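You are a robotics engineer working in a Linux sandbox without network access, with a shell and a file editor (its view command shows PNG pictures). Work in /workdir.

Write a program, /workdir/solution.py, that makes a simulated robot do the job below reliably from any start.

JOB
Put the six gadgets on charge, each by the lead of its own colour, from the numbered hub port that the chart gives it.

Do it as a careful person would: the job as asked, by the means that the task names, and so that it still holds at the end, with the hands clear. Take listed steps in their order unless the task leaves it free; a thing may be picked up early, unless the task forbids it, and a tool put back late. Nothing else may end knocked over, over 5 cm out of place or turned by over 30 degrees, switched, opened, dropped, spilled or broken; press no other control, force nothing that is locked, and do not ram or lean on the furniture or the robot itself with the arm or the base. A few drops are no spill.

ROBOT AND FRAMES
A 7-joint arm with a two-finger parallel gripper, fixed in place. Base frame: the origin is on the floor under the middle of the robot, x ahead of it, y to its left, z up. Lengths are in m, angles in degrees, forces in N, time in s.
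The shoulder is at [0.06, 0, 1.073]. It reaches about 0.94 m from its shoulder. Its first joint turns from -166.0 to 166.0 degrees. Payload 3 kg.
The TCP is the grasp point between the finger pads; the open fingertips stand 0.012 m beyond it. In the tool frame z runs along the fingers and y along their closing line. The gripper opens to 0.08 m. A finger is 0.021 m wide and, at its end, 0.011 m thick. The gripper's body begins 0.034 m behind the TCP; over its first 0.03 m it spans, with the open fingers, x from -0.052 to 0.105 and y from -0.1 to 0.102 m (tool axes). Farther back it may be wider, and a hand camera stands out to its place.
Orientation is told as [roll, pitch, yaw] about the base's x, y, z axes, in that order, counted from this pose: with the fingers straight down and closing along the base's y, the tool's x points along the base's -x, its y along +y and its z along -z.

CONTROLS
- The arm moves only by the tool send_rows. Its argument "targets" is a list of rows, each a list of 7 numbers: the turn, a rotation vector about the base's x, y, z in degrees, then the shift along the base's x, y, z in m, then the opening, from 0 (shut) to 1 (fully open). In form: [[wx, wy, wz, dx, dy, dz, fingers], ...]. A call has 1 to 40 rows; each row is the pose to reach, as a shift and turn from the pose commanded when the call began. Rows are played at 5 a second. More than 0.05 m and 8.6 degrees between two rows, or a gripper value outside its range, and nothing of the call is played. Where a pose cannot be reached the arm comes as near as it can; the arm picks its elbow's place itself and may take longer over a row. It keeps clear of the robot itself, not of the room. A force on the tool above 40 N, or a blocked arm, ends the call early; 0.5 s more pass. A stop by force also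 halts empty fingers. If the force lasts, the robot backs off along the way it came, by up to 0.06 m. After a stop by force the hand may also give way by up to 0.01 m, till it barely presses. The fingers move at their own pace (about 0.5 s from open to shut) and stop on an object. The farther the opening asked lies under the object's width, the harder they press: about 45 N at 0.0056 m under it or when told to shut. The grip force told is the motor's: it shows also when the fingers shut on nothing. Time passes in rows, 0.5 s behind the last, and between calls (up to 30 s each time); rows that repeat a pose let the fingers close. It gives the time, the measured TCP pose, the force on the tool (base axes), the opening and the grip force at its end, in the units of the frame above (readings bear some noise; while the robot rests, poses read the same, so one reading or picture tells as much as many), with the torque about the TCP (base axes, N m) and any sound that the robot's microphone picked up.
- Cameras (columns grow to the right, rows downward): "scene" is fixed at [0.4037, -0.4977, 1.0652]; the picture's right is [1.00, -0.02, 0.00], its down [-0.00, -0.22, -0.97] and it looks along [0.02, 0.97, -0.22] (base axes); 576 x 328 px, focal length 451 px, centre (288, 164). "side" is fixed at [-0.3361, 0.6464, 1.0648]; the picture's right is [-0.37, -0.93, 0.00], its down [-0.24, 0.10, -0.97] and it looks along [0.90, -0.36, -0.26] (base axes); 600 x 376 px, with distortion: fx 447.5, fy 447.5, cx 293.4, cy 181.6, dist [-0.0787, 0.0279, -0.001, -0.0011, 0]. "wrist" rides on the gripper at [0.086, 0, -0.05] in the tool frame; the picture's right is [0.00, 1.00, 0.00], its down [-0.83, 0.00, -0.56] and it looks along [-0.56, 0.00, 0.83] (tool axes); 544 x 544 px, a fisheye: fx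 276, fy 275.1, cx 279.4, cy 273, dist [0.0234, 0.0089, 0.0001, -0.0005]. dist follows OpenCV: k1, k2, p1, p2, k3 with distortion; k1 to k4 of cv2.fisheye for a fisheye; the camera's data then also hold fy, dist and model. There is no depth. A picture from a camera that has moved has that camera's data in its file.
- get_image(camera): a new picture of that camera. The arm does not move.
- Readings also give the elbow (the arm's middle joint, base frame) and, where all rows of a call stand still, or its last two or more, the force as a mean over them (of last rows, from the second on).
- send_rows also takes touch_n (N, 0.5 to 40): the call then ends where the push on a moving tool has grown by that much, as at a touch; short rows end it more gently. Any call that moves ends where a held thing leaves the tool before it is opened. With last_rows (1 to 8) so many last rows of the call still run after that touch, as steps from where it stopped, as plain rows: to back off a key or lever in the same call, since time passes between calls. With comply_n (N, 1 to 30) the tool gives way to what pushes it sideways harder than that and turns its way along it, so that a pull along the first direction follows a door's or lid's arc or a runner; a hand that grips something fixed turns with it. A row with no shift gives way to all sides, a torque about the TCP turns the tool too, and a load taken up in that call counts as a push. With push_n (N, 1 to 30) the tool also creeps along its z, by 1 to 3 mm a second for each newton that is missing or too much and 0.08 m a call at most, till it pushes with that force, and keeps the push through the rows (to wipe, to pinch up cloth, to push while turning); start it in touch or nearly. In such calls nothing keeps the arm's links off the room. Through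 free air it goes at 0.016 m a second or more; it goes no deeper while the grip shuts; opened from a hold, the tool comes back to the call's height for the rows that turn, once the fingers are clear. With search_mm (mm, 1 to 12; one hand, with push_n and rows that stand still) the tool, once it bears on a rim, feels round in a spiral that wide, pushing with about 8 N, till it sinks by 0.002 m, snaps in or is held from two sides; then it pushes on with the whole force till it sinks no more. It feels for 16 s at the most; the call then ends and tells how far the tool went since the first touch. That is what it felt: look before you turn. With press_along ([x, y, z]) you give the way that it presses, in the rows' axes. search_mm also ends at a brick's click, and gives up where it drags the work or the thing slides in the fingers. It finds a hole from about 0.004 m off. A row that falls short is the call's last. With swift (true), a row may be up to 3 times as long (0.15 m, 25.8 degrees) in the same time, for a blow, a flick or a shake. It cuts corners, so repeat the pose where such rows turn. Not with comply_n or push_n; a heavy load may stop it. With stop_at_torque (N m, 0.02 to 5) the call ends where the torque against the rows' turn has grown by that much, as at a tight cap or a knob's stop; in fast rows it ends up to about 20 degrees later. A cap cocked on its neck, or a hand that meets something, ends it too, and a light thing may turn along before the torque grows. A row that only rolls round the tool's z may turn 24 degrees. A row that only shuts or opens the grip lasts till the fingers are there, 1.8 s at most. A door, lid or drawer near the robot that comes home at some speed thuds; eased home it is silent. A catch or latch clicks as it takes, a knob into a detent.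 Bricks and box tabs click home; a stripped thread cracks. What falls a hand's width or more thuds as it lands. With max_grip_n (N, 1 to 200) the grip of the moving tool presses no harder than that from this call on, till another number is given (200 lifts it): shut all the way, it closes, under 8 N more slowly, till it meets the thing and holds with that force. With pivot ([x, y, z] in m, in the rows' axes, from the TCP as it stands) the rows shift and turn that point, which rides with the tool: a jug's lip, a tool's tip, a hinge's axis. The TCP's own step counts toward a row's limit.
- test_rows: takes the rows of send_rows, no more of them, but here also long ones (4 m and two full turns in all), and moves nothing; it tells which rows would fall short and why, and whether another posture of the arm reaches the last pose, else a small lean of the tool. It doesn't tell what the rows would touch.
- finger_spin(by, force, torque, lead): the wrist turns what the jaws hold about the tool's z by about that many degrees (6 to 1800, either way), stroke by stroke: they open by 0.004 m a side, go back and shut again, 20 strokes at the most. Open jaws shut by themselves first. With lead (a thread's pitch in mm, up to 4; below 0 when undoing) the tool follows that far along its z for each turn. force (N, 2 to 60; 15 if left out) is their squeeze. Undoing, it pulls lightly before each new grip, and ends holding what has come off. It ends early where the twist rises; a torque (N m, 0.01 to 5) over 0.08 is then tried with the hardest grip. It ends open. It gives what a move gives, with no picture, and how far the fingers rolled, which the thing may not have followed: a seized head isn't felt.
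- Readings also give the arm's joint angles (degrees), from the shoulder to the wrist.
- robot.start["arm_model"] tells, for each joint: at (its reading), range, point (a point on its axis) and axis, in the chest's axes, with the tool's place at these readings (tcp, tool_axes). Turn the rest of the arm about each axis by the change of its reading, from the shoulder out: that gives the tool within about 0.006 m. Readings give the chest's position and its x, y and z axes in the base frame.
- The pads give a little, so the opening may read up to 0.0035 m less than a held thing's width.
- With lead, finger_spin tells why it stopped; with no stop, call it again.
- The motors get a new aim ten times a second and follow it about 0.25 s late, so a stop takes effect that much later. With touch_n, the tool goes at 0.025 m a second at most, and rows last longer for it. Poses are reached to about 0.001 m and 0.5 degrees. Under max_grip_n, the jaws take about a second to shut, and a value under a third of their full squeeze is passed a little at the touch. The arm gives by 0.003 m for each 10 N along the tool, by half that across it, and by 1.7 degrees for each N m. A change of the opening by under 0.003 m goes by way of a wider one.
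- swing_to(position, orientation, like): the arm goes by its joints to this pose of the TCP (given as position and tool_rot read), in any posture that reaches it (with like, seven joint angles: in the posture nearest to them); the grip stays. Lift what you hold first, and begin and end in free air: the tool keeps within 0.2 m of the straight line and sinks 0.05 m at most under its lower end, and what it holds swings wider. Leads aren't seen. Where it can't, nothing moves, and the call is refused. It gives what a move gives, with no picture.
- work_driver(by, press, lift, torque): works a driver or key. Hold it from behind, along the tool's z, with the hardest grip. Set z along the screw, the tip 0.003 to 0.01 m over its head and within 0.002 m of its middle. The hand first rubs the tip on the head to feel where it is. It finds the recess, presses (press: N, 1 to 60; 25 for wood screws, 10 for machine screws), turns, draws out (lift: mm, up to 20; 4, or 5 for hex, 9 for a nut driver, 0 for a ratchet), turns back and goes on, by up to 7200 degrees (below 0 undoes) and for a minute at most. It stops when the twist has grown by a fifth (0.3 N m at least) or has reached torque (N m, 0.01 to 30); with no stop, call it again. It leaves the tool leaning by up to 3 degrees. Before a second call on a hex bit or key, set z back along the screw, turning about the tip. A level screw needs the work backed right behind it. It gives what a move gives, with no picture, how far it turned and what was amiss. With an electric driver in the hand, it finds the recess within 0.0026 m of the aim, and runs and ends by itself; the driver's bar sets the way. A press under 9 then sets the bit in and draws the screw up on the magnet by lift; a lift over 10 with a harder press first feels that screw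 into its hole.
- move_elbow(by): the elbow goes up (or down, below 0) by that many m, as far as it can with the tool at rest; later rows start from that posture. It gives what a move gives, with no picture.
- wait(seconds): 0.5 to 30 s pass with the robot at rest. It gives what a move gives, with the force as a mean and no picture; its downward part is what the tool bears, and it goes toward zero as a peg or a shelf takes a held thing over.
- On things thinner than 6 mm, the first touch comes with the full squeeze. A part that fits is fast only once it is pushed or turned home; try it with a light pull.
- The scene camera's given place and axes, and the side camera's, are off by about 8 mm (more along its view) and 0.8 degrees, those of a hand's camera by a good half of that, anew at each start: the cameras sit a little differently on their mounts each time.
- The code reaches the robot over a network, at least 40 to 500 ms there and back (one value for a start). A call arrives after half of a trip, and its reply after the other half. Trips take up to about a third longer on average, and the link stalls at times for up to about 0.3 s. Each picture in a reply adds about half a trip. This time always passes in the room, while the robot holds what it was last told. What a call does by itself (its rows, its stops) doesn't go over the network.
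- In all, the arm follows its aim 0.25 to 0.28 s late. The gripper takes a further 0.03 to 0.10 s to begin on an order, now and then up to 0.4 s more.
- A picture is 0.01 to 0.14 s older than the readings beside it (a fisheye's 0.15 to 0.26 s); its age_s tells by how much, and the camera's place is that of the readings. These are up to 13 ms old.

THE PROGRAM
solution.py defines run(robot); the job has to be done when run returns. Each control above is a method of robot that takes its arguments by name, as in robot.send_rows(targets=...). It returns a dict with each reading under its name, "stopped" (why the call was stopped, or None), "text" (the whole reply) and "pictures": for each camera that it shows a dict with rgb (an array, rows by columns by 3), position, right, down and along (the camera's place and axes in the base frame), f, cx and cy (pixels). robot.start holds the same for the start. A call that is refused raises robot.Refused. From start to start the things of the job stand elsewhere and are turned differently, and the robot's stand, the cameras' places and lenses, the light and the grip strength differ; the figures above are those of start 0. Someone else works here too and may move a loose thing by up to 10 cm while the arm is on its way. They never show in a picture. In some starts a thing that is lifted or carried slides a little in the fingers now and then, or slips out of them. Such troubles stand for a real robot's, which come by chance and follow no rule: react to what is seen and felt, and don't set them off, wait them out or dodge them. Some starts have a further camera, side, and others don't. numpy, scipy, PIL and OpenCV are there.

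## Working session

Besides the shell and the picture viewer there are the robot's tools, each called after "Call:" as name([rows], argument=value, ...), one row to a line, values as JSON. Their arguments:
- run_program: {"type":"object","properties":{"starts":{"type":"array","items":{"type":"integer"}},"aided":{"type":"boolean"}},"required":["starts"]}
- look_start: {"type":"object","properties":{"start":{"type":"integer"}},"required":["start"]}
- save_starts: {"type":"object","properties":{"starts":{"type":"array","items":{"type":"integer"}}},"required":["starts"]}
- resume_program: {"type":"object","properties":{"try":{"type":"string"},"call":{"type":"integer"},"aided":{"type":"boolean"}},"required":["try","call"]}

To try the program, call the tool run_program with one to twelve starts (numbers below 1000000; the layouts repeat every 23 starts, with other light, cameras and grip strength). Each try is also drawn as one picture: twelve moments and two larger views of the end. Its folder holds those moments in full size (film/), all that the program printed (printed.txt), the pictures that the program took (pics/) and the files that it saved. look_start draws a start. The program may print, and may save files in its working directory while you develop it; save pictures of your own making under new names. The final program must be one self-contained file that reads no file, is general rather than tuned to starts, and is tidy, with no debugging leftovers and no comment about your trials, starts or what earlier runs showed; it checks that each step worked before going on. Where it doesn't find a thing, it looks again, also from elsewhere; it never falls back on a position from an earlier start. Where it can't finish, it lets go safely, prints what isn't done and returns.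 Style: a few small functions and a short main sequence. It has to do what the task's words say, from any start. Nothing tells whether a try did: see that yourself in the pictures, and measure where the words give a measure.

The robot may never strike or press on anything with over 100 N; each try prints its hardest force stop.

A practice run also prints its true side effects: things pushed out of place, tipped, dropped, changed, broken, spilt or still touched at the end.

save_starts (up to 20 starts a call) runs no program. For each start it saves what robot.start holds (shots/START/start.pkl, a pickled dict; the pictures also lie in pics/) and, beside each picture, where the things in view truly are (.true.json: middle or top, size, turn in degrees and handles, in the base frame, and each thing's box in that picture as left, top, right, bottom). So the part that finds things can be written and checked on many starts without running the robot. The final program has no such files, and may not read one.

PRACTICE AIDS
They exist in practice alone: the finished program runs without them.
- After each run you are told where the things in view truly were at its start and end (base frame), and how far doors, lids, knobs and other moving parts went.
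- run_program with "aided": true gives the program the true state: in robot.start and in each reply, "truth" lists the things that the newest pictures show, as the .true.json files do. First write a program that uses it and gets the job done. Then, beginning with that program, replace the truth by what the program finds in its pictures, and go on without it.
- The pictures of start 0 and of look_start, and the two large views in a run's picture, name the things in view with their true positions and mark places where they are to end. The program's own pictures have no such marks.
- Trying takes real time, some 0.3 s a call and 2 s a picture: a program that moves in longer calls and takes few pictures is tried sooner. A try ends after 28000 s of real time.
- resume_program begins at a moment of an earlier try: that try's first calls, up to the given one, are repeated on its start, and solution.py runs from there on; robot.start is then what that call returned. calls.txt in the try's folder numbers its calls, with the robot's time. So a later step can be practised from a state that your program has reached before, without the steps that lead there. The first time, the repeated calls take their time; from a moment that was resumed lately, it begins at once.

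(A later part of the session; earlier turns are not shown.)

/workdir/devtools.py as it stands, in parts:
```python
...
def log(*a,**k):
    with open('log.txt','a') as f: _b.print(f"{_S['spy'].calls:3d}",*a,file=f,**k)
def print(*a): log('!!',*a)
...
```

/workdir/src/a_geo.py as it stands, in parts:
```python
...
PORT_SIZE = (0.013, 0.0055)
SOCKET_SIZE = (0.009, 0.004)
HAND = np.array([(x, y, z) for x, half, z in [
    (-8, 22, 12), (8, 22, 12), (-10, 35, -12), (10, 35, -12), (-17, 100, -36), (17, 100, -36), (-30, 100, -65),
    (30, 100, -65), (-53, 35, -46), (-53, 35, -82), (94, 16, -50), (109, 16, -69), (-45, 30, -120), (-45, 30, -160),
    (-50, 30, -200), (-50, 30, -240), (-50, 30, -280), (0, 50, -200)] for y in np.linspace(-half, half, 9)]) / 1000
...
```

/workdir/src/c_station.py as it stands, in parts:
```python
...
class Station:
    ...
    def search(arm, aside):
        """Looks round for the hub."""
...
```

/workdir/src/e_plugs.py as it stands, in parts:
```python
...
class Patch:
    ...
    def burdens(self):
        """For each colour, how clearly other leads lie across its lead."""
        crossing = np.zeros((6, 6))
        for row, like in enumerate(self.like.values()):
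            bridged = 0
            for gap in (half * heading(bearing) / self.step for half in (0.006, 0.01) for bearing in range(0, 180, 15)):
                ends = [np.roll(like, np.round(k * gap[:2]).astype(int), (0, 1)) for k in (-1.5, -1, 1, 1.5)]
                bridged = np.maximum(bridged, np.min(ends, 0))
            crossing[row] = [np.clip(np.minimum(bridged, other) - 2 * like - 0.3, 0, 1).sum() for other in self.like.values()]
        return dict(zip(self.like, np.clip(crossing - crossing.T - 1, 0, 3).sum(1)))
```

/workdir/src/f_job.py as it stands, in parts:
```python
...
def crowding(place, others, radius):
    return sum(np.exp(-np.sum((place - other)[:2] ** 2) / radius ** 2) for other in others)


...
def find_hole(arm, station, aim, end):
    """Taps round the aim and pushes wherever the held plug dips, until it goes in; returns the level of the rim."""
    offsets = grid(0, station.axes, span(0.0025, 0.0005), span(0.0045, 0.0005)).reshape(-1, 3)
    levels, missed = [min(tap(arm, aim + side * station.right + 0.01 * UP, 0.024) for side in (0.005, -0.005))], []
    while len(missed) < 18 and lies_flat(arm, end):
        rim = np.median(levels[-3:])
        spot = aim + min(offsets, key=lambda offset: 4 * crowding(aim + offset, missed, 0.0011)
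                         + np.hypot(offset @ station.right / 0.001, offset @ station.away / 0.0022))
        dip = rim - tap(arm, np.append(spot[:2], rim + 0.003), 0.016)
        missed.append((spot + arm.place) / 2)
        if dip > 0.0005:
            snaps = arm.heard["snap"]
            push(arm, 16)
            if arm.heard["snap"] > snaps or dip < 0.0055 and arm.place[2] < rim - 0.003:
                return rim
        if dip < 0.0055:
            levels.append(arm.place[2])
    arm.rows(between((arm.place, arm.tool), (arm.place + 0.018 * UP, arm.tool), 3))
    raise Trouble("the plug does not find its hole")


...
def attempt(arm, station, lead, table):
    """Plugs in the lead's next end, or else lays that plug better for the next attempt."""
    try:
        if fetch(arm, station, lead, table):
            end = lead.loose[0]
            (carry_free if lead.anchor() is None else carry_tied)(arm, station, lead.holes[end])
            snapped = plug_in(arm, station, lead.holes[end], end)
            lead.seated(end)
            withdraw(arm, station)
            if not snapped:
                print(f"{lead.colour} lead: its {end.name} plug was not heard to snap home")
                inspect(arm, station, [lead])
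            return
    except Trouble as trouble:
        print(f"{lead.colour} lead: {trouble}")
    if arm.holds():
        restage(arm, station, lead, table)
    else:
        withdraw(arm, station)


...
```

View /workdir/v/a.png

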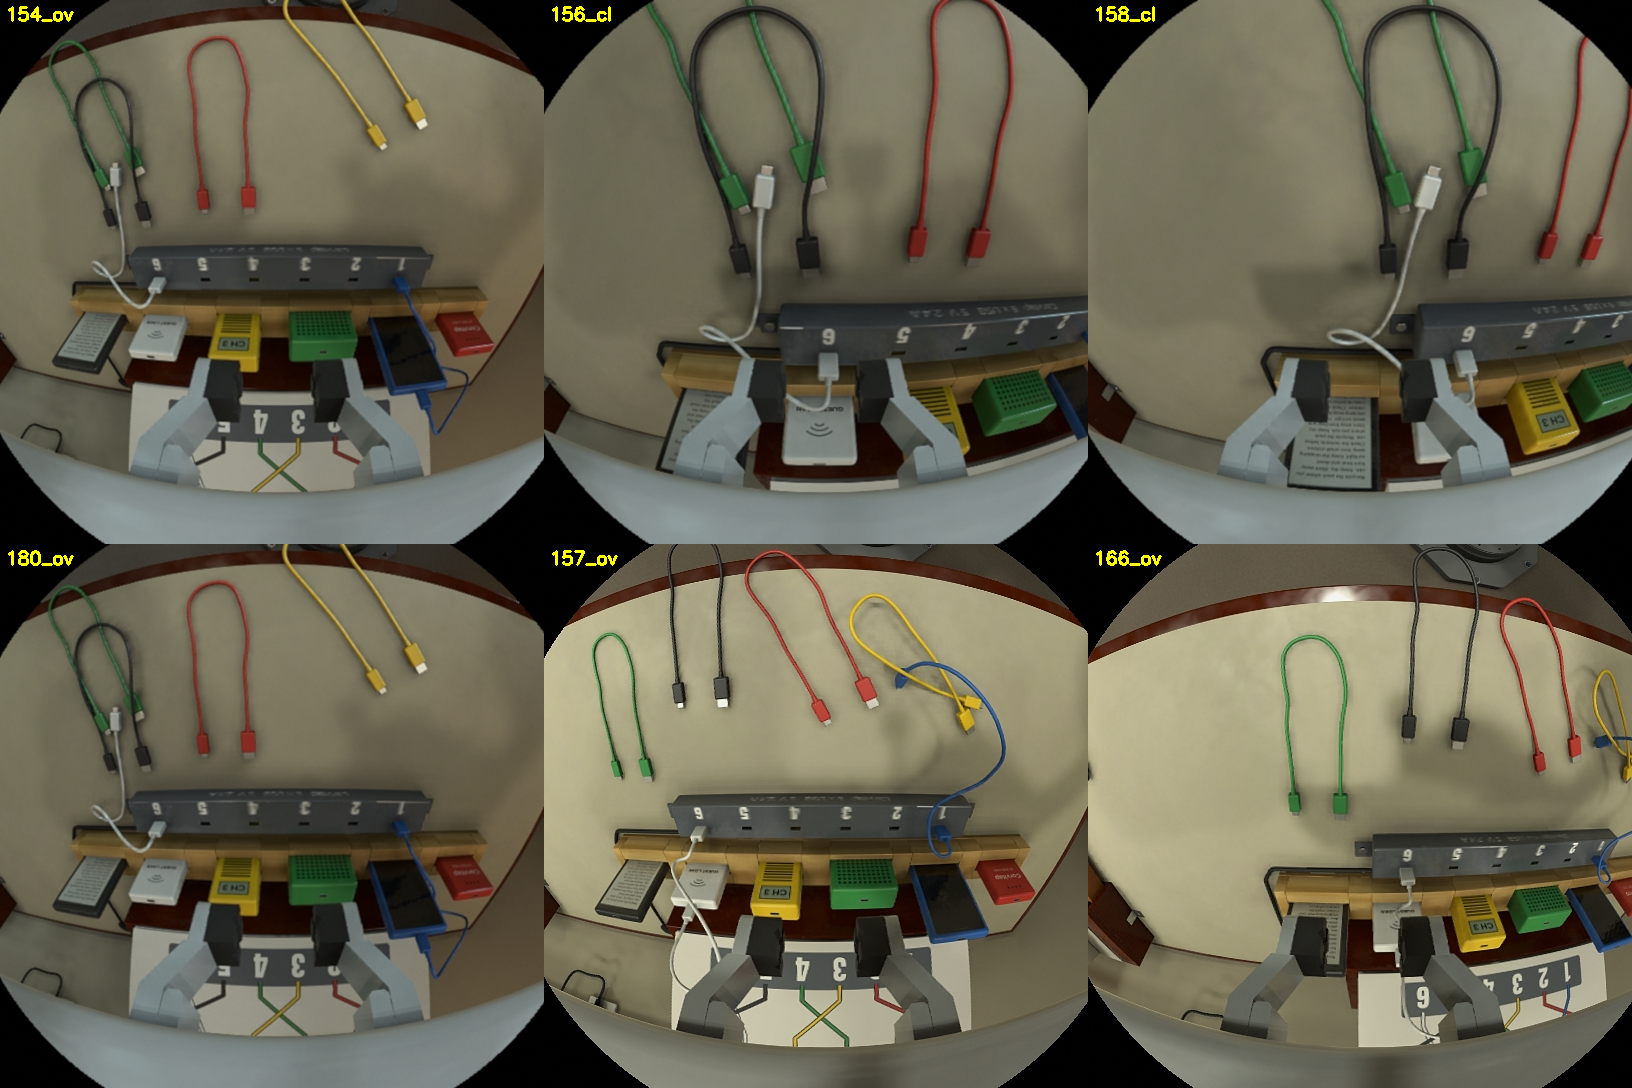

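```bash
cd /workdir; awk '$1>=85 && $1<=165' runs/032_start232/log.txt | grep -v "pair" | cut -c1-190; grep -h "STOP" runs/02[2-9]*/log.txt runs/03*/log.txt | grep -o "limit at [0-9]* N" | sort | uniq -c; grep "limit at" runs/02[2-9]*/log.txt runs/03*/log.txt | cut -c1-130
```

```text
 85     tap [-0.   1.9 -3. ]  0.0117 -2.0
 86     push [-0.5  2.6 -7.7] snap 0.0117 0.3
 92 == white hub 1 t 159.1
 92   see ['(-74,-111) d-13 w14 s0.86', '(-26,-121) d-19 w12 s0.86']
 96   plug (-73,-111) d-13 w14 s0.86 lift 1.3 clutter 0.0 | [ 1.  4. -1.] yaw -14 tilt 90
102     STOP send_rows stopped in row 14: the force on the tool passed its limit at 40 N (the readings are from after the stop); the commanded pose is no [0.4229, 0.365, 0.7559] [-0.4, -0.8,
102     down 0 -1.5
105     press (0.0159, 5.2) 1.0 [-0.4, 0.4, 2.9] | [ 1.  4. -1.] yaw -14 tilt 90
106    took lean 45 skew 0 above 1.0 w 0.0144
116     above [ 1.1 -0.3  9.6]  0.0144 0.5 | [ 1. -1. 26.] yaw 0 tilt 0
118     tap [4.8 1.  1.1]  0.0144 1.1
120     tap [-4.9 -0.2  1.1]  0.0144 1.5
122     tap [0.6 0.  0.9]  0.0144 -0.3
124     tap [-0.9  2.1  0.6]  0.0144 0.7
126     tap [-0.1 -2.9  0.8]  0.0144 1.3
128     tap [-1.6 -0.5  0.9]  0.0144 1.6
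130     tap [0.8 3.6 0.8]  0.0144 1.3
132     tap [1.7 0.6 0.6]  0.0144 1.5
134     tap [ 0.1 -1.7  0.6]  0.0144 2.3
136     tap [ 0.7 -3.6  0.7]  0.0144 2.3
138     tap [-1.5  4.8  0.8]  0.0144 2.4
140     tap [-2.1 -1.2  0.6]  0.0144 1.2
142     tap [-1.7  1.4  0.7]  0.0144 1.3
144     tap [-1.3 -5.1  0.4]  0.0144 0.7
146     tap [1.5 2.9 0.4]  0.0144 0.6
148     tap [ 1.8 -0.5  0.5]  0.0144 0.6
150     tap [ 2.5 -3.3  0.5]  0.0144 0.9
152     tap [0.7 4.7 0.5]  0.0144 1.0
154     tap [-2.6  2.7  0.4]  0.0144 1.7
156     tap [-2.3 -4.   0.4]  0.0144 1.4
157 !! white lead: the plug does not find its hole
157    spot (160,-120) d-6 w0 s0.00 
      1 limit at 114 N
      5 limit at 40 N
      1 limit at 48 N
runs/023_start66/log.txt:504     STOP send_rows stopped in row 2: the force on the tool passed its limit at 40 N (the readings are
runs/023_start66/log.txt:504 !! black lead: the arm was stopped (stopped in row 2: the force on the tool passed its limit at 40 N 
runs/026_start111/log.txt: 54     STOP send_rows stopped in row 1: the force on the tool passed its limit at 40 N (the readings ar
runs/030_start108/log.txt:801     STOP send_rows stopped in row 4: the force on the tool passed its limit at 114 N (the readings a
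runs/030_start111/log.txt:3010     STOP send_rows stopped in row 4: the force on the tool passed its limit at 40 N (the readings a
runs/030_start111/log.txt:3010 !! Trouble: the arm was stopped (stopped in row 4: the force on the tool passed its limit at 40 N (
runs/030_start27/log.txt:1229     STOP send_rows stopped in row 1: the force on the tool passed its limit at 48 N (the readings ar
runs/031_start34/log.txt:186     STOP send_rows stopped in row 1: the force on the tool passed its limit at 40 N (the readings are
runs/032_start232/log.txt:102     STOP send_rows stopped in row 14: the force on the tool passed its limit at 40 N (the readings a
```

```bash
cd /workdir; cat > t19.py <<'E'
import re,glob,sys,numpy as np
# taps relative to the place where the plug finally went in: which dip?
hit={'H':[],'G':[]};miss={'H':[],'G':[]};fin={'H':[],'G':[]}
for d in sorted(glob.glob('runs/03[12]_*')):
    taps=[];cur=None
    for l in open(d+'/log.txt'):
        m=re.search(r'== (\w+) (\w+)',l)
        if m: cur=m[2][0].upper()
        if 'pull out' in l: cur='H'
        if ' above [' in l: taps=[]
        m=re.search(r'(tap|push) \[\s*(\S+)\s+(\S+)\s+(\S+?)\s*\] (snap)?',l)
        if m:
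            p=np.array([float(m[k]) for k in (2,3,4)])
            if m[1]=='tap': taps.append(p)
            if m[5] and len(taps)>2:
                rim=min(t[2] for t in taps[:2]); fin[cur].append(p[:2])
                for t in taps[2:]: (hit if rim-t[2]>.5 else miss)[cur].append(t[:2]-p[:2])
                taps=[]
for k in 'HG':
    print(k,'final',np.mean(fin[k],0).round(2),np.std(fin[k],0).round(2),np.abs(fin[k]).max(0),len(fin[k]))
    print(' hit sd',np.std(hit[k],0).round(2),np.abs(hit[k]).max(0).round(1))
    M=np.array(miss[k]); print(' near misses',M[np.argsort(np.abs(M).max(1))[:14]].round(1).tolist())
E
python3 t19.py
cat > t20.py <<'E'
import numpy as np
rng=np.random.default_rng(0)
U,V=np.meshgrid(np.arange(-2.5,2.6,.5),np.arange(-4.5,4.6,.5)); O=np.c_[U.ravel(),V.ravel()]
def trial(w,r,su,sv,cap):
    h=rng.standard_t(5,2)*[.6,1.1]; c=np.zeros(len(O)); base=np.hypot(O[:,0]/su,O[:,1]/sv)
    for n in range(1,41):
        s=O[np.argmin(w*c+base)]; p=s+rng.normal(0,.45,2)
        if (np.abs(p-h)<cap).all(): return n
        c+=np.exp(-((O-(s+p)/2)**2).sum(1)/r**2)
    return 41
for cap in (.9,.65):
  for w,r in [(4,1.1),(3,1.0),(4,.9),(2.5,1.1),(3,.8)]:
    n=np.array([trial(w,r,1,2.2,cap) for _ in range(4000)]); print(cap,w,r,n.mean().round(2),[(n>k).mean().round(4) for k in (10,18,24,30,40)])
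E
python3 t20.py
```

```text
H final [0.09 0.04] [0.59 0.99] [1.4 2.9] 112
 hit sd [0.27 0.41] [0.9 2.3]
 near misses [[-0.2, 0.6], [-0.9, 1.1], [-0.7, 1.2], [-0.9, -1.4], [0.0, -1.4], [-0.2, 1.5], [1.5, -0.4], [-0.3, 1.6], [1.0, 1.8], [0.5, 1.8], [1.0, -1.8], [0.9, 1.9], [-0.5, 2.0], [-1.0, 2.2]]
G final [-0.04  0.32] [0.66 1.45] [2.3 4.3] 108
 hit sd [0.39 0.62] [1.2 2.4]
 near misses [[-0.6, 0.0], [0.6, 0.7], [0.7, 0.8], [0.2, 0.9], [0.5, -1.0], [0.7, 1.0], [-0.2, 1.2], [1.3, 0.7], [0.8, 1.3], [0.9, 1.5], [1.1, -1.7], [-0.2, 1.7], [-0.3, 1.8], [1.6, 1.8]]
0.9 4 1.1 7.46 [np.float64(0.2288), np.float64(0.1612), np.float64(0.0878), np.float64(0.0482), np.float64(0.02)]
0.9 3 1.0 6.07 [np.float64(0.1605), np.float64(0.1092), np.float64(0.061), np.float64(0.037), np.float64(0.0188)]
0.9 4 0.9 6.21 [np.float64(0.1532), np.float64(0.1102), np.float64(0.073), np.float64(0.0442), np.float64(0.0208)]
0.9 2.5 1.1 6.33 [np.float64(0.1805), np.float64(0.107), np.float64(0.0645), np.float64(0.042), np.float64(0.0177)]
0.9 3 0.8 4.74 [np.float64(0.105), np.float64(0.053), np.float64(0.0355), np.float64(0.0245), np.float64(0.01)]
0.65 4 1.1 18.01 [np.float64(0.5282), np.float64(0.466), np.float64(0.366), np.float64(0.301), np.float64(0.212)]
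0.65 3 1.0 15.96 [np.float64(0.4588), np.float64(0.397), np.float64(0.3192), np.float64(0.2537), np.float64(0.1742)]
0.65 4 0.9 15.56 [np.float64(0.428), np.float64(0.3898), np.float64(0.3245), np.float64(0.2558), np.float64(0.1718)]
0.65 2.5 1.1 15.72 [np.float64(0.4635), np.float64(0.382), np.float64(0.3012), np.float64(0.25), np.float64(0.1782)]
0.65 3 0.8 12.76 [np.float64(0.3392), np.float64(0.2835), np.float64(0.2375), np.float64(0.1915), np.float64(0.136)]
```

```bash
cd /workdir; cat >> t20.py <<'E'
print()
def trial(w,r,su,sv,cap,h):
    c=np.zeros(len(O)); base=np.hypot(O[:,0]/su,O[:,1]/sv)
    for n in range(1,41):
        s=O[np.argmin(w*c+base)]; p=s+rng.normal(0,.45,2)
        if (np.abs(p-h)<cap).all(): return n
        c+=np.exp(-((O-(s+p)/2)**2).sum(1)/r**2)
    return 41
for cap in (1.15,.9):
  for w,r in [(4,1.1),(3,1.0),(3,.9),(3,.8),(4,.8),(2.5,.9)]:
    n=np.array([trial(w,r,1,2.2,cap,np.clip(rng.standard_t(5,2)*[.6,1.3],[-3,-5],[3,5])) for _ in range(5000)]); print(cap,w,r,n.mean().round(2),[float((n>k).mean().round(4)) for k in (10,18,24,30,40)])
E
sed -i 's/^for cap in (.9,.65):/for cap in ():/' t20.py; python3 t20.py
```

```text
1.15 4 1.1 3.43 [0.0658, 0.027, 0.009, 0.0042, 0.0006]
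1.15 3 1.0 3.1 [0.0488, 0.0168, 0.0074, 0.0026, 0.0004]
1.15 3 0.9 3.06 [0.0468, 0.013, 0.0058, 0.0024, 0.0008]
1.15 3 0.8 3.02 [0.0462, 0.0112, 0.006, 0.0012, 0.0004]
1.15 4 0.8 3.09 [0.0512, 0.013, 0.0056, 0.0024, 0.001]
1.15 2.5 0.9 2.97 [0.0466, 0.0132, 0.005, 0.0016, 0.0]
0.9 4 1.1 7.74 [0.2314, 0.1662, 0.094, 0.0558, 0.0238]
0.9 3 1.0 6.26 [0.1672, 0.1068, 0.0628, 0.0346, 0.0152]
0.9 3 0.9 5.56 [0.138, 0.0798, 0.0478, 0.0286, 0.0114]
0.9 3 0.8 5.27 [0.1322, 0.0628, 0.0376, 0.0254, 0.0122]
0.9 4 0.8 5.51 [0.1298, 0.0732, 0.0512, 0.0308, 0.0106]
0.9 2.5 0.9 5.39 [0.1342, 0.0682, 0.039, 0.0266, 0.0102]
```

```bash
cd /workdir; python3 - <<'E'
def rep(p,a,b):
    s=open(p).read(); assert s.count(a)==1,(s.count(a),a); open(p,'w').write(s.replace(a,b))
f='src/f_job.py'
rep(f,'while len(missed) < 18 and','while len(missed) < 30 and')
rep(f,'4 * crowding(aim + offset, missed, 0.0011)','3 * crowding(aim + offset, missed, 0.0008)')
rep(f,'''        except Trouble as trouble:
            print(f"Trouble: {trouble}")''','''        except (Trouble, ValueError) as trouble:
            print(f"Trouble: {trouble}")''')
rep('src/e_plugs.py','''            crossing[row] = [np.clip(np.minimum(bridged, other) - 2 * like - 0.3, 0, 1).sum() for other in self.like.values()]
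''','''            crossing[row] = [np.clip(np.minimum(bridged, other) - 2 * like - 0.3, 0, 1).sum()
                             for other in self.like.values()]
''')
rep('src/a_geo.py','''SOCKET_SIZE = (0.009, 0.004)
HAND''','''SOCKET_SIZE = (0.009, 0.004)
# Points on the outline of the hand and the wrist, in tool axes.
HAND''')
E
./mk.sh final; grep -n "#" solution.py | grep -v "# ------"; grep -n "open(\|pickle\|truth\|DEBUG" solution.py; tail -50 solution.py; md5sum solution.py
```

```text
26:# Points on the outline of the hand and the wrist, in tool axes.
746:# For a plug that lies flat: its least width in a picture, its width in the fingers, how far its nose
747:# stands out from the TCP and how deep it goes in.
        for place in places:
            arm.travel(station.at(*place), tool)
            views.append(arm.look())
        for lead in leads:
            *_, second, best = sorted(slot_score(view, lead.holes[end], station.axes, (0.002, 0.002), size)[0].max()
                                      for view in views)
            if end not in lead.loose and (best > 0.86 or second > limit):
                print(f"{lead.colour} lead: its {end.name} plug has come out")
                lead.loose = [other for other in lead.holes if other in lead.loose + [end]]


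def next_lead(leads, table):
    """A lead that is half done, else the one that lies freest; those that resist have to wait."""
    burdens = table.burdens()
    return min(leads, key=lambda lead: burdens[lead.colour] + 5 * np.linalg.norm(np.subtract(*lead.holes.values())[:2])
               + 9 * len(lead.loose) + 12 * (lead.tries // 9) + 4 * (lead.tries > 3 and not lead.taken))


def connect_all(arm, station, leads):
    """Works through the leads, and inspects the holes at the end and whenever a plug is heard to pop."""
    def left():
        return [lead for lead in leads if lead.loose and lead.tries < MOST_TRIES]

    for _ in range(4 * MOST_TRIES):
        try:
            if arm.heard.pop("pop", 0) or not left():
                inspect(arm, station, leads)
            if not left():
                return
            table = overview(arm, station)
            lead = next_lead(left(), table)
            lead.tries += 1
            attempt(arm, station, lead, table)
        except (Trouble, ValueError) as trouble:
            print(f"Trouble: {trouble}")
            let_go(arm, station)


def run(robot):
    arm = Arm(robot)
    try:
        station = Station(arm)
    except Trouble as trouble:
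        return print(f"Not done: no lead is plugged in, for {trouble}")
    leads = [Lead(colour, station) for colour in PAINT]
    connect_all(arm, station, leads)
    with contextlib.suppress(Trouble):
        arm.travel(station.at(0, -0.15, 0.32), leaning(station.away, 20))
    missing = [f"the {lead.colour} lead's {end.name} plug" for lead in leads for end in lead.loose]
    print("Not done: not plugged in are " + ", ".join(missing) if missing else "All six gadgets are plugged in.")
1f91db0af06cf70a473caefba77b66a3  solution.py
```

Call:
run_program(starts=[4601,5729,6834,7916,8998,10103,21121,32139,43157,54175,65193,76211])

```text
start 4601: the program ran to its end; ended at 2510 s after 1166 calls; force stops 0; side effects: none; picture: runs/033_start4601/film.png
truly, at the start (base frame, m): charging lead middle [0.409, 0.28, 0.742]; hub plug middle [0.482, 0.361, 0.744], turned -57.0 degrees; gadget plug middle [0.51, 0.317, 0.744], turned -57.0 degrees; charging lead middle [0.133, 0.487, 0.742]; hub plug middle [0.213, 0.56, 0.744], turned -62.0 degrees; gadget plug middle [0.237, 0.514, 0.744], turned -62.0 degrees; charging lead middle [0.535, 0.115, 0.743]; hub plug middle [0.631, 0.169, 0.744], turned -69.0 degrees; gadget plug middle [0.639, 0.119, 0.744], turned -74.0 degrees; charging lead middle [0.285, 0.285, 0.743]; hub plug middle [0.324, 0.386, 0.744], turned -34.0 degrees; gadget plug middle [0.366, 0.356, 0.744], turned -35.0 degrees; charging lead middle [0.345, 0.317, 0.742]; hub plug middle [0.383, 0.418, 0.744], turned -35.0 degrees; gadget plug middle [0.426, 0.388, 0.744], turned -35.0 degrees; charging lead middle [0.515, 0.126, 0.744]
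truly, at the end (base frame, m): charging lead middle [0.429, 0.613, 0.859]; hub plug middle [0.46, 0.495, 0.778], turned 136.0 degrees; gadget plug middle [0.383, 0.663, 0.856], turned 135.0 degrees; charging lead middle [0.442, 0.621, 0.868]; hub plug middle [0.417, 0.538, 0.778], turned 135.0 degrees; gadget plug middle [0.458, 0.589, 0.901], turned 135.0 degrees; charging lead middle [0.571, 0.317, 0.777]; hub plug middle [0.545, 0.41, 0.778], turned 135.0 degrees; gadget plug middle [0.609, 0.327, 0.783], turned 11.0 degrees; charging lead middle [0.532, 0.442, 0.861]; hub plug middle [0.502, 0.453, 0.778], turned 136.0 degrees; gadget plug middle [0.606, 0.44, 0.856], turned -42.0 degrees; charging lead middle [0.635, 0.367, 0.885]; hub plug middle [0.629, 0.326, 0.778], turned 135.0 degrees; gadget plug middle [0.681, 0.365, 0.851], turned -45.0 degrees; charging lead middle [0.664, 0.312, 0.846]
black lead: the fingers shut on nothing
green lead: no plug of it shows within reach
green lead: no plug of it shows within reach
Not done: not plugged in are the green lead's gadget plug

start 5729: the program ran to its end; ended at 1105 s after 562 calls; force stops 0; side effects: none; picture: runs/033_start5729/film.png
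truly, at the start (base frame, m): charging lead middle [0.43, 0.207, 0.742]; hub plug middle [0.509, 0.281, 0.744], turned -61.0 degrees; gadget plug middle [0.534, 0.235, 0.744], turned -61.0 degrees; charging lead middle [0.156, 0.471, 0.742]; hub plug middle [0.256, 0.513, 0.744], turned -81.0 degrees; gadget plug middle [0.263, 0.461, 0.744], turned -81.0 degrees; charging lead middle [0.604, 0.109, 0.742]; hub plug middle [0.666, 0.197, 0.744], turned -49.0 degrees; gadget plug middle [0.699, 0.157, 0.744], turned -49.0 degrees; charging lead middle [0.252, 0.34, 0.742]; hub plug middle [0.312, 0.443, 0.744], turned -34.0 degrees; gadget plug middle [0.329, 0.392, 0.744], turned -34.0 degrees; charging lead middle [0.355, 0.298, 0.742]; hub plug middle [0.432, 0.371, 0.744], turned -59.0 degrees; gadget plug middle [0.458, 0.329, 0.744], turned -65.0 degrees; charging lead middle [0.504, 0.081, 0.742]
truly, at the end (base frame, m): charging lead middle [0.465, 0.576, 0.859]; hub plug middle [0.495, 0.46, 0.777], turned 136.0 degrees; gadget plug middle [0.419, 0.628, 0.856], turned 135.0 degrees; charging lead middle [0.478, 0.586, 0.867]; hub plug middle [0.452, 0.502, 0.778], turned 135.0 degrees; gadget plug middle [0.494, 0.554, 0.901], turned 136.0 degrees; charging lead middle [0.61, 0.404, 0.871]; hub plug middle [0.58, 0.375, 0.778], turned 135.0 degrees; gadget plug middle [0.567, 0.478, 0.836], turned -47.0 degrees; charging lead middle [0.575, 0.455, 0.875]; hub plug middle [0.537, 0.417, 0.778], turned 136.0 degrees; gadget plug middle [0.641, 0.405, 0.856], turned 135.0 degrees; charging lead middle [0.687, 0.367, 0.84]; hub plug middle [0.665, 0.29, 0.778], turned 135.0 degrees; gadget plug middle [0.716, 0.33, 0.851], turned 135.0 degrees; charging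 lead middle [0.716, 0.3, 0.88]
All six gadgets are plugged in.

start 6834: the program ran to its end; ended at 1398 s after 728 calls; force stops 0; side effects: none; picture: runs/033_start6834/film.png
truly, at the start (base frame, m): charging lead middle [0.478, 0.214, 0.742]; hub plug middle [0.485, 0.322, 0.744], turned -18.0 degrees; gadget plug middle [0.535, 0.305, 0.744], turned -18.0 degrees; charging lead middle [0.3, 0.363, 0.745]; hub plug middle [0.311, 0.474, 0.744], turned -16.0 degrees; gadget plug middle [0.359, 0.45, 0.744], turned -20.0 degrees; charging lead middle [0.677, 0.095, 0.742]; hub plug middle [0.738, 0.184, 0.744], turned -48.0 degrees; gadget plug middle [0.772, 0.145, 0.744], turned -48.0 degrees; charging lead middle [0.335, 0.356, 0.743]; hub plug middle [0.421, 0.42, 0.744], turned -70.0 degrees; gadget plug middle [0.442, 0.372, 0.744], turned -66.0 degrees; charging lead middle [0.5, 0.279, 0.746]; hub plug middle [0.561, 0.368, 0.744], turned -51.0 degrees; gadget plug middle [0.593, 0.327, 0.744], turned -51.0 degrees; charging lead middle [0.532, 0.118, 0.742]
truly, at the end (base frame, m): charging lead middle [0.527, 0.538, 0.838]; hub plug middle [0.566, 0.459, 0.778], turned 135.0 degrees; gadget plug middle [0.489, 0.627, 0.856], turned 133.0 degrees; charging lead middle [0.533, 0.558, 0.861]; hub plug middle [0.523, 0.502, 0.778], turned 135.0 degrees; gadget plug middle [0.564, 0.554, 0.901], turned 135.0 degrees; charging lead middle [0.614, 0.409, 0.817]; hub plug middle [0.651, 0.374, 0.778], turned 135.0 degrees; gadget plug middle [0.638, 0.479, 0.836], turned -47.0 degrees; charging lead middle [0.626, 0.425, 0.832]; hub plug middle [0.608, 0.418, 0.778], turned 135.0 degrees; gadget plug middle [0.713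, 0.404, 0.856], turned 135.0 degrees; charging lead middle [0.75, 0.331, 0.89]; hub plug middle [0.735, 0.29, 0.778], turned 135.0 degrees; gadget plug middle [0.787, 0.33, 0.851], turned -45.0 degrees; charging lead middle [0.785, 0.294, 0.871]
All six gadgets are plugged in.

start 7916: the program ran to its end; ended at 1005 s after 549 calls; force stops 0; side effects: none; picture: runs/033_start7916/film.png
truly, at the start (base frame, m): charging lead middle [0.512, 0.264, 0.742]; hub plug middle [0.545, 0.367, 0.744], turned -32.0 degrees; gadget plug middle [0.589, 0.339, 0.744], turned -32.0 degrees; charging lead middle [0.301, 0.388, 0.742]; hub plug middle [0.393, 0.445, 0.744], turned -72.0 degrees; gadget plug middle [0.408, 0.396, 0.744], turned -72.0 degrees; charging lead middle [0.663, 0.097, 0.743]; hub plug middle [0.732, 0.182, 0.744], turned -51.0 degrees; gadget plug middle [0.76, 0.139, 0.744], turned -54.0 degrees; charging lead middle [0.373, 0.404, 0.746]; hub plug middle [0.417, 0.502, 0.744], turned -41.0 degrees; gadget plug middle [0.456, 0.467, 0.744], turned -41.0 degrees; charging lead middle [0.409, 0.351, 0.742]; hub plug middle [0.484, 0.43, 0.744], turned -58.0 degrees; gadget plug middle [0.511, 0.385, 0.744], turned -58.0 degrees; charging lead middle [0.636, 0.131, 0.743]
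truly, at the end (base frame, m): charging lead middle [0.481, 0.548, 0.858]; hub plug middle [0.53, 0.495, 0.778], turned 134.0 degrees; gadget plug middle [0.454, 0.663, 0.856], turned -45.0 degrees; charging lead middle [0.506, 0.603, 0.89]; hub plug middle [0.488, 0.537, 0.778], turned 135.0 degrees; gadget plug middle [0.528, 0.588, 0.901], turned 135.0 degrees; charging lead middle [0.594, 0.44, 0.811]; hub plug middle [0.615, 0.41, 0.778], turned 134.0 degrees; gadget plug middle [0.602, 0.514, 0.836], turned -46.0 degrees; charging lead middle [0.606, 0.487, 0.87]; hub plug middle [0.573, 0.452, 0.778], turned 135.0 degrees; gadget plug middle [0.677, 0.44, 0.856], turned 135.0 degrees; charging lead middle [0.728, 0.397, 0.848]; hub plug middle [0.7, 0.325, 0.778], turned 135.0 degrees; gadget plug middle [0.751, 0.366, 0.851], turned 135.0 degrees; charging lead middle [0.75, 0.336, 0.881]
All six gadgets are plugged in.

start 8998: the program ran to its end; ended at 1534 s after 826 calls; force stops 1, the hardest at 40 N; side effects: none; picture: runs/033_start8998/film.png
truly, at the start (base frame, m): charging lead middle [0.549, 0.151, 0.742]; hub plug middle [0.591, 0.25, 0.744], turned -37.0 degrees; gadget plug middle [0.632, 0.219, 0.744], turned -37.0 degrees; charging lead middle [0.248, 0.38, 0.742]; hub plug middle [0.34, 0.437, 0.744], turned -72.0 degrees; gadget plug middle [0.355, 0.388, 0.744], turned -72.0 degrees; charging lead middle [0.804, 0.025, 0.742]; hub plug middle [0.834, 0.129, 0.744], turned -30.0 degrees; gadget plug middle [0.878, 0.102, 0.744], turned -30.0 degrees; charging lead middle [0.391, 0.368, 0.742]; hub plug middle [0.477, 0.436, 0.744], turned -69.0 degrees; gadget plug middle [0.495, 0.387, 0.744],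 turned -69.0 degrees; charging lead middle [0.474, 0.23, 0.742]; hub plug middle [0.512, 0.332, 0.744], turned -34.0 degrees; gadget plug middle [0.554, 0.302, 0.744], turned -34.0 degrees; charging lead middle [0.625, 0.082, 0.742]
truly, at the end (base frame, m): charging lead middle [0.541, 0.484, 0.841]; hub plug middle [0.601, 0.424, 0.778], turned 135.0 degrees; gadget plug middle [0.525, 0.592, 0.856], turned -45.0 degrees; charging lead middle [0.571, 0.546, 0.869]; hub plug middle [0.558, 0.467, 0.777], turned 136.0 degrees; gadget plug middle [0.6, 0.518, 0.901], turned 134.0 degrees; charging lead middle [0.657, 0.365, 0.813]; hub plug middle [0.686, 0.339, 0.778], turned 136.0 degrees; gadget plug middle [0.673, 0.444, 0.836], turned -45.0 degrees; charging lead middle [0.694, 0.426, 0.863]; hub plug middle [0.643, 0.382, 0.778], turned 135.0 degrees; gadget plug middle [0.747, 0.369, 0.856], turned 135.0 degrees; charging lead middle [0.792, 0.308, 0.881]; hub plug middle [0.771, 0.254, 0.778], turned 135.0 degrees; gadget plug middle [0.823, 0.295, 0.851], turned -45.0 degrees; charging lead middle [0.821, 0.262, 0.878]
Looking again: the gadgets' sockets do not all show
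All six gadgets are plugged in.

start 10103: the program ran to its end; ended at 1074 s after 523 calls; force stops 0; side effects: none; picture: runs/033_start10103/film.png
truly, at the start (base frame, m): charging lead middle [0.465, 0.35, 0.743]; hub plug middle [0.507, 0.458, 0.744], turned -32.0 degrees; gadget plug middle [0.535, 0.417, 0.744], turned -28.0 degrees; charging lead middle [0.302, 0.634, 0.742]; hub plug middle [0.327, 0.74, 0.744], turned -27.0 degrees; gadget plug middle [0.373, 0.715, 0.744], turned -27.0 degrees; charging lead middle [0.611, 0.194, 0.742]; hub plug middle [0.669, 0.286, 0.744], turned -46.0 degrees; gadget plug middle [0.704, 0.248, 0.744], turned -46.0 degrees; charging lead middle [0.258, 0.449, 0.742]; hub plug middle [0.319, 0.538, 0.744], turned -48.0 degrees; gadget plug middle [0.353, 0.498, 0.744], turned -48.0 degrees; charging lead middle [0.356, 0.457, 0.742]; hub plug middle [0.424, 0.544, 0.744], turned -55.0 degrees; gadget plug middle [0.453, 0.501, 0.744], turned -55.0 degrees; charging lead middle [0.485, 0.296, 0.743]
truly, at the end (base frame, m): charging lead middle [0.449, 0.672, 0.824]; hub plug middle [0.495, 0.601, 0.778], turned 134.0 degrees; gadget plug middle [0.419, 0.769, 0.856], turned -45.0 degrees; charging lead middle [0.466, 0.724, 0.869]; hub plug middle [0.452, 0.644, 0.778], turned 135.0 degrees; gadget plug middle [0.493, 0.695, 0.901], turned 135.0 degrees; charging lead middle [0.617, 0.564, 0.866]; hub plug middle [0.58, 0.516, 0.778], turned 134.0 degrees; gadget plug middle [0.567, 0.621, 0.836], turned -46.0 degrees; charging lead middle [0.575, 0.6, 0.875]; hub plug middle [0.537, 0.559, 0.778], turned 135.0 degrees; gadget plug middle [0.642, 0.546, 0.856], turned 136.0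 degrees; charging lead middle [0.657, 0.496, 0.853]; hub plug middle [0.664, 0.431, 0.778], turned 135.0 degrees; gadget plug middle [0.717, 0.473, 0.851], turned 135.0 degrees; charging lead middle [0.686, 0.422, 0.855]
All six gadgets are plugged in.

start 21121: the program ran to its end; ended at 1445 s after 662 calls; force stops 0; side effects: none; picture: runs/033_start21121/film.png
truly, at the start (base frame, m): charging lead middle [0.43, 0.279, 0.742]; hub plug middle [0.493, 0.368, 0.744], turned -50.0 degrees; gadget plug middle [0.526, 0.328, 0.744], turned -50.0 degrees; charging lead middle [0.183, 0.521, 0.743]; hub plug middle [0.283, 0.577, 0.744], turned -75.0 degrees; gadget plug middle [0.29, 0.496, 0.744], turned -87.0 degrees; charging lead middle [0.528, 0.131, 0.742]; hub plug middle [0.551, 0.237, 0.744], turned -26.0 degrees; gadget plug middle [0.597, 0.213, 0.744], turned -26.0 degrees; charging lead middle [0.28, 0.508, 0.742]; hub plug middle [0.362, 0.576, 0.744], turned -71.0 degrees; gadget plug middle [0.387, 0.531, 0.744], turned -63.0 degrees; charging lead middle [0.376, 0.368, 0.742]; hub plug middle [0.432, 0.461, 0.744], turned -45.0 degrees; gadget plug middle [0.468, 0.424, 0.744], turned -45.0 degrees; charging lead middle [0.609, 0.183, 0.743]
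truly, at the end (base frame, m): charging lead middle [0.448, 0.584, 0.852]; hub plug middle [0.495, 0.53, 0.778], turned 134.0 degrees; gadget plug middle [0.418, 0.699, 0.856], turned -46.0 degrees; charging lead middle [0.475, 0.657, 0.87]; hub plug middle [0.452, 0.572, 0.778], turned 135.0 degrees; gadget plug middle [0.493, 0.624, 0.901], turned 135.0 degrees; charging lead middle [0.614, 0.479, 0.862]; hub plug middle [0.58, 0.445, 0.778], turned 135.0 degrees; gadget plug middle [0.567, 0.55, 0.836], turned -46.0 degrees; charging lead middle [0.576, 0.526, 0.875]; hub plug middle [0.538, 0.488, 0.778], turned 136.0 degrees; gadget plug middle [0.641, 0.475, 0.856], turned 135.0 degrees; charging lead middle [0.701, 0.434, 0.856]; hub plug middle [0.665, 0.36, 0.778], turned 135.0 degrees; gadget plug middle [0.716, 0.401, 0.851], turned 136.0 degrees; charging lead middle [0.711, 0.365, 0.877]
Looking again: the gadgets' sockets do not all show
All six gadgets are plugged in.

start 32139: the program ran to its end; ended at 1106 s after 548 calls; force stops 0; side effects: none; picture: runs/033_start32139/film.png
truly, at the start (base frame, m): charging lead middle [0.529, 0.205, 0.744]; hub plug middle [0.584, 0.302, 0.744], turned -37.0 degrees; gadget plug middle [0.609, 0.268, 0.744], turned -36.0 degrees; charging lead middle [0.299, 0.442, 0.742]; hub plug middle [0.351, 0.537, 0.744], turned -42.0 degrees; gadget plug middle [0.388, 0.502, 0.744], turned -42.0 degrees; charging lead middle [0.551, 0.081, 0.742]; hub plug middle [0.622, 0.163, 0.744], turned -55.0 degrees; gadget plug middle [0.651, 0.119, 0.744], turned -55.0 degrees; charging lead middle [0.357, 0.372, 0.742]; hub plug middle [0.435, 0.446, 0.744], turned -60.0 degrees; gadget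 plug middle [0.46, 0.4, 0.744], turned -60.0 degrees; charging lead middle [0.49, 0.281, 0.742]; hub plug middle [0.517, 0.386, 0.744], turned -28.0 degrees; gadget plug middle [0.562, 0.361, 0.744], turned -28.0 degrees; charging lead middle [0.578, 0.195, 0.742]
truly, at the end (base frame, m): charging lead middle [0.513, 0.512, 0.854]; hub plug middle [0.566, 0.459, 0.778], turned 135.0 degrees; gadget plug middle [0.489, 0.628, 0.856], turned -45.0 degrees; charging lead middle [0.544, 0.586, 0.871]; hub plug middle [0.523, 0.502, 0.778], turned 135.0 degrees; gadget plug middle [0.564, 0.554, 0.901], turned 135.0 degrees; charging lead middle [0.683, 0.414, 0.877]; hub plug middle [0.651, 0.375, 0.778], turned 135.0 degrees; gadget plug middle [0.638, 0.479, 0.836], turned -45.0 degrees; charging lead middle [0.658, 0.462, 0.861]; hub plug middle [0.608, 0.417, 0.778], turned 135.0 degrees; gadget plug middle [0.712, 0.405, 0.856], turned 136.0 degrees; charging lead middle [0.767, 0.351, 0.871]; hub plug middle [0.735, 0.29, 0.778], turned 135.0 degrees; gadget plug middle [0.787, 0.33, 0.851], turned -45.0 degrees; charging lead middle [0.781, 0.329, 0.893]
All six gadgets are plugged in.

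start 43157: the program ran to its end; ended at 1113 s after 581 calls; force stops 0; side effects: none; picture: runs/033_start43157/film.png
truly, at the start (base frame, m): charging lead middle [0.499, 0.236, 0.742]; hub plug middle [0.554, 0.33, 0.744], turned -44.0 degrees; gadget plug middle [0.59, 0.293, 0.744], turned -44.0 degrees; charging lead middle [0.25, 0.509, 0.742]; hub plug middle [0.321, 0.595, 0.744], turned -48.0 degrees; gadget plug middle [0.346, 0.55, 0.744], turned -49.0 degrees; charging lead middle [0.653, 0.13, 0.742]; hub plug middle [0.727, 0.209, 0.744], turned -57.0 degrees; gadget plug middle [0.755, 0.165, 0.744], turned -57.0 degrees; charging lead middle [0.301, 0.435, 0.742]; hub plug middle [0.38, 0.508, 0.744], turned -59.0 degrees; gadget plug middle [0.405, 0.463, 0.744], turned -62.0 degrees; charging lead middle [0.418, 0.326, 0.742]; hub plug middle [0.457, 0.427, 0.744], turned -35.0 degrees; gadget plug middle [0.499, 0.397, 0.744], turned -35.0 degrees; charging lead middle [0.551, 0.117, 0.742]
truly, at the end (base frame, m): charging lead middle [0.477, 0.55, 0.858]; hub plug middle [0.53, 0.495, 0.778], turned 134.0 degrees; gadget plug middle [0.454, 0.663, 0.856], turned -45.0 degrees; charging lead middle [0.511, 0.621, 0.87]; hub plug middle [0.488, 0.537, 0.778], turned 135.0 degrees; gadget plug middle [0.529, 0.589, 0.901], turned 135.0 degrees; charging lead middle [0.589, 0.448, 0.816]; hub plug middle [0.615, 0.41, 0.778], turned 134.0 degrees; gadget plug middle [0.603, 0.514, 0.836], turned 134.0 degrees; charging lead middle [0.612, 0.495, 0.874]; hub plug middle [0.573, 0.452, 0.778], turned 136.0 degrees; gadget plug middle [0.677, 0.44, 0.856], turned 135.0 degrees; charging lead middle [0.731,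 0.384, 0.87]; hub plug middle [0.7, 0.325, 0.778], turned 134.0 degrees; gadget plug middle [0.751, 0.366, 0.851], turned -45.0 degrees; charging lead middle [0.752, 0.335, 0.876]
All six gadgets are plugged in.

start 54175: the program ran to its end; ended at 1018 s after 560 calls; force stops 0; side effects: none; picture: runs/033_start54175/film.png
truly, at the start (base frame, m): charging lead middle [0.607, 0.146, 0.742]; hub plug middle [0.61, 0.254, 0.744], turned -16.0 degrees; gadget plug middle [0.66, 0.239, 0.744], turned -16.0 degrees; charging lead middle [0.362, 0.472, 0.742]; hub plug middle [0.407, 0.57, 0.744], turned -39.0 degrees; gadget plug middle [0.447, 0.537, 0.744], turned -39.0 degrees; charging lead middle [0.696, 0.052, 0.744]; hub plug middle [0.79, 0.101, 0.745], turned -76.0 degrees; gadget plug middle [0.807, 0.038, 0.744], turned -87.0 degrees; charging lead middle [0.36, 0.383, 0.742]; hub plug middle [0.449, 0.444, 0.744], turned -70.0 degrees; gadget plug middle [0.466, 0.394, 0.744], turned -70.0 degrees; charging lead middle [0.495, 0.241, 0.742]; hub plug middle [0.518, 0.347, 0.744], turned -26.0 degrees; gadget plug middle [0.564, 0.324, 0.744], turned -26.0 degrees; charging lead middle [0.689, 0.085, 0.743]
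truly, at the end (base frame, m): charging lead middle [0.563, 0.477, 0.866]; hub plug middle [0.601, 0.424, 0.778], turned 134.0 degrees; gadget plug middle [0.525, 0.592, 0.856], turned -45.0 degrees; charging lead middle [0.583, 0.55, 0.873]; hub plug middle [0.559, 0.466, 0.778], turned 135.0 degrees; gadget plug middle [0.599, 0.518, 0.901], turned 135.0 degrees; charging lead middle [0.653, 0.424, 0.82]; hub plug middle [0.686, 0.339, 0.778], turned 135.0 degrees; gadget plug middle [0.673, 0.444, 0.836], turned 135.0 degrees; charging lead middle [0.687, 0.422, 0.87]; hub plug middle [0.644, 0.382, 0.777], turned 136.0 degrees; gadget plug middle [0.748, 0.369, 0.856], turned 134.0 degrees; charging lead middle [0.798, 0.311, 0.875]; hub plug middle [0.771, 0.254, 0.778], turned 135.0 degrees; gadget plug middle [0.822, 0.294, 0.851], turned -45.0 degrees; charging lead middle [0.826, 0.264, 0.87]
All six gadgets are plugged in.

start 65193: the program ran to its end; ended at 1222 s after 571 calls; force stops 0; side effects: none; picture: runs/033_start65193/film.png
truly, at the start (base frame, m): charging lead middle [0.57, 0.268, 0.742]; hub plug middle [0.627, 0.36, 0.744], turned -46.0 degrees; gadget plug middle [0.663, 0.323, 0.744], turned -46.0 degrees; charging lead middle [0.369, 0.531, 0.742]; hub plug middle [0.404, 0.631, 0.744], turned -40.0 degrees; gadget plug middle [0.45, 0.605, 0.744], turned -34.0 degrees; charging lead middle [0.748, 0.032, 0.742]; hub plug middle [0.739, 0.14, 0.744], turned -9.0 degrees; gadget plug middle [0.79, 0.131, 0.744], turned -9.0 degrees; charging lead middle [0.372, 0.481, 0.744]; hub plug middle [0.465, 0.533, 0.744], turned -72.0 degrees; gadget plug middle [0.475, 0.5, 0.744], turned -69.0 degrees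; charging lead middle [0.443, 0.327, 0.742]; hub plug middle [0.521, 0.402, 0.744], turned -60.0 degrees; gadget plug middle [0.546, 0.356, 0.744], turned -60.0 degrees; charging lead middle [0.635, 0.129, 0.742]
truly, at the end (base frame, m): charging lead middle [0.56, 0.548, 0.863]; hub plug middle [0.601, 0.495, 0.778], turned 134.0 degrees; gadget plug middle [0.524, 0.663, 0.856], turned -45.0 degrees; charging lead middle [0.572, 0.619, 0.87]; hub plug middle [0.559, 0.538, 0.778], turned 136.0 degrees; gadget plug middle [0.6, 0.588, 0.901], turned 135.0 degrees; charging lead middle [0.689, 0.415, 0.844]; hub plug middle [0.686, 0.41, 0.778], turned 135.0 degrees; gadget plug middle [0.673, 0.514, 0.836], turned -47.0 degrees; charging lead middle [0.681, 0.494, 0.875]; hub plug middle [0.643, 0.453, 0.778], turned 136.0 degrees; gadget plug middle [0.747, 0.44, 0.856], turned 135.0 degrees; charging lead middle [0.759, 0.34, 0.832]; hub plug middle [0.771, 0.325, 0.778], turned 135.0 degrees; gadget plug middle [0.822, 0.366, 0.851], turned 137.0 degrees; charging lead middle [0.792, 0.303, 0.885]
All six gadgets are plugged in.

start 76211: the program ran to its end; ended at 1198 s after 644 calls; force stops 0; side effects: none; picture: runs/033_start76211/film.png
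truly, at the start (base frame, m): charging lead middle [0.488, 0.211, 0.742]; hub plug middle [0.551, 0.299, 0.744], turned -50.0 degrees; gadget plug middle [0.584, 0.259, 0.744], turned -50.0 degrees; charging lead middle [0.321, 0.358, 0.742]; hub plug middle [0.321, 0.467, 0.744], turned -14.0 degrees; gadget plug middle [0.372, 0.453, 0.744], turned -14.0 degrees; charging lead middle [0.678, 0.01, 0.742]; hub plug middle [0.681, 0.118, 0.744], turned -16.0 degrees; gadget plug middle [0.73, 0.104, 0.744], turned -15.0 degrees; charging lead middle [0.406, 0.346, 0.742]; hub plug middle [0.45, 0.452, 0.744], turned -32.0 degrees; gadget plug middle [0.487, 0.406, 0.744], turned -33.0 degrees; charging lead middle [0.442, 0.27, 0.742]; hub plug middle [0.496, 0.359, 0.744], turned -43.0 degrees; gadget plug middle [0.533, 0.332, 0.744], turned -49.0 degrees; charging lead middle [0.639, 0.137, 0.742]
truly, at the end (base frame, m): charging lead middle [0.525, 0.512, 0.862]; hub plug middle [0.566, 0.459, 0.778], turned 134.0 degrees; gadget plug middle [0.49, 0.628, 0.856], turned -45.0 degrees; charging lead middle [0.574, 0.494, 0.881]; hub plug middle [0.524, 0.502, 0.778], turned 135.0 degrees; gadget plug middle [0.564, 0.554, 0.901], turned -45.0 degrees; charging lead middle [0.685, 0.42, 0.862]; hub plug middle [0.651, 0.375, 0.778], turned 135.0 degrees; gadget plug middle [0.638, 0.479, 0.836], turned -46.0 degrees; charging lead middle [0.677, 0.387, 0.836]; hub plug middle [0.608, 0.417, 0.778], turned 135.0 degrees; gadget plug middle [0.713, 0.404, 0.857], turned 135.0 degrees; charging lead middle [0.754, 0.342, 0.881]; hub plug middle [0.735, 0.29, 0.778], turned 135.0 degrees; gadget plug middle [0.787, 0.33, 0.851], turned -44.0 degrees; charging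 lead middle [0.786, 0.299, 0.878]
All six gadgets are plugged in.
```

```bash
cd /workdir; cp solution.py solution_033.py; ls runs/033_start4601/pics | wc -l; ls runs/033_start4601/pics | grep png | tr '\n' ' ' | cut -c1-3000; cat runs/033_start4601/printed.txt
```

```text
354
000_scene.png 000_side.png 000_wrist.png 002_wrist.png 005_wrist.png 007_wrist.png 012_wrist.png 015_wrist.png 017_wrist.png 020_wrist.png 027_wrist.png 029_wrist.png 032_wrist.png 079_wrist.png 082_wrist.png 084_wrist.png 1005_wrist.png 1007_wrist.png 1010_wrist.png 1012_wrist.png 1044_wrist.png 1046_wrist.png 1048_wrist.png 1053_wrist.png 1056_wrist.png 1059_wrist.png 1064_wrist.png 1066_wrist.png 1069_wrist.png 1071_wrist.png 1103_wrist.png 1106_wrist.png 1108_wrist.png 1112_wrist.png 1115_wrist.png 1118_wrist.png 1123_wrist.png 1125_wrist.png 1128_wrist.png 1130_wrist.png 1163_wrist.png 1165_wrist.png 1167_wrist.png 1171_wrist.png 1174_wrist.png 1177_wrist.png 1182_wrist.png 1184_wrist.png 1187_wrist.png 1189_wrist.png 120_wrist.png 1222_wrist.png 1224_wrist.png 1226_wrist.png 122_wrist.png 1230_wrist.png 1233_wrist.png 1236_wrist.png 124_wrist.png 164_wrist.png 167_wrist.png 169_wrist.png 187_wrist.png 189_wrist.png 191_wrist.png 232_wrist.png 234_wrist.png 236_wrist.png 273_wrist.png 276_wrist.png 278_wrist.png 304_wrist.png 307_wrist.png 309_wrist.png 328_wrist.png 330_wrist.png 332_wrist.png 335_wrist.png 338_wrist.png 341_wrist.png 343_wrist.png 376_wrist.png 378_wrist.png 380_wrist.png 406_wrist.png 408_wrist.png 410_wrist.png 446_wrist.png 448_wrist.png 450_wrist.png 462_wrist.png 464_wrist.png 466_wrist.png 520_wrist.png 523_wrist.png 525_wrist.png 544_wrist.png 546_wrist.png 548_wrist.png 568_wrist.png 570_wrist.png 572_wrist.png 574_wrist.png 576_wrist.png 578_wrist.png 580_wrist.png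 583_wrist.png 585_wrist.png 587_wrist.png 589_wrist.png 591_wrist.png 596_wrist.png 598_wrist.png 600_wrist.png 602_wrist.png 604_wrist.png 606_wrist.png 608_wrist.png 610_wrist.png 612_wrist.png 615_wrist.png 617_wrist.png 619_wrist.png 624_wrist.png 626_wrist.png 628_wrist.png 630_wrist.png 632_wrist.png 656_wrist.png 658_wrist.png 660_wrist.png 693_wrist.png 695_wrist.png 697_wrist.png 724_wrist.png 726_wrist.png 728_wrist.png 763_wrist.png 765_wrist.png 768_wrist.png 770_wrist.png 803_wrist.png 805_wrist.png 807_wrist.png 811_wrist.png 814_wrist.png 817_wrist.png 823_wrist.png 825_wrist.png 828_wrist.png 830_wrist.png 865_wrist.png 867_wrist.png 869_wrist.png 873_wrist.png 876_wrist.png 879_wrist.png 884_wrist.png 886_wrist.png 889_wrist.png 891_wrist.png 926_wrist.png 928_wrist.png 930_wrist.png 934_wrist.png 937_wrist.png 940_wrist.png 945_wrist.png 947_wrist.png 950_wrist.png 952_wrist.png 985_wrist.png 987_wrist.png 989_wrist.png 993_wrist.png 996_wrist.png 999_wrist.png 
black lead: the fingers shut on nothing
green lead: no plug of it shows within reach
green lead: no plug of it shows within reach
Not done: not plugged in are the green lead's gadget plug
```

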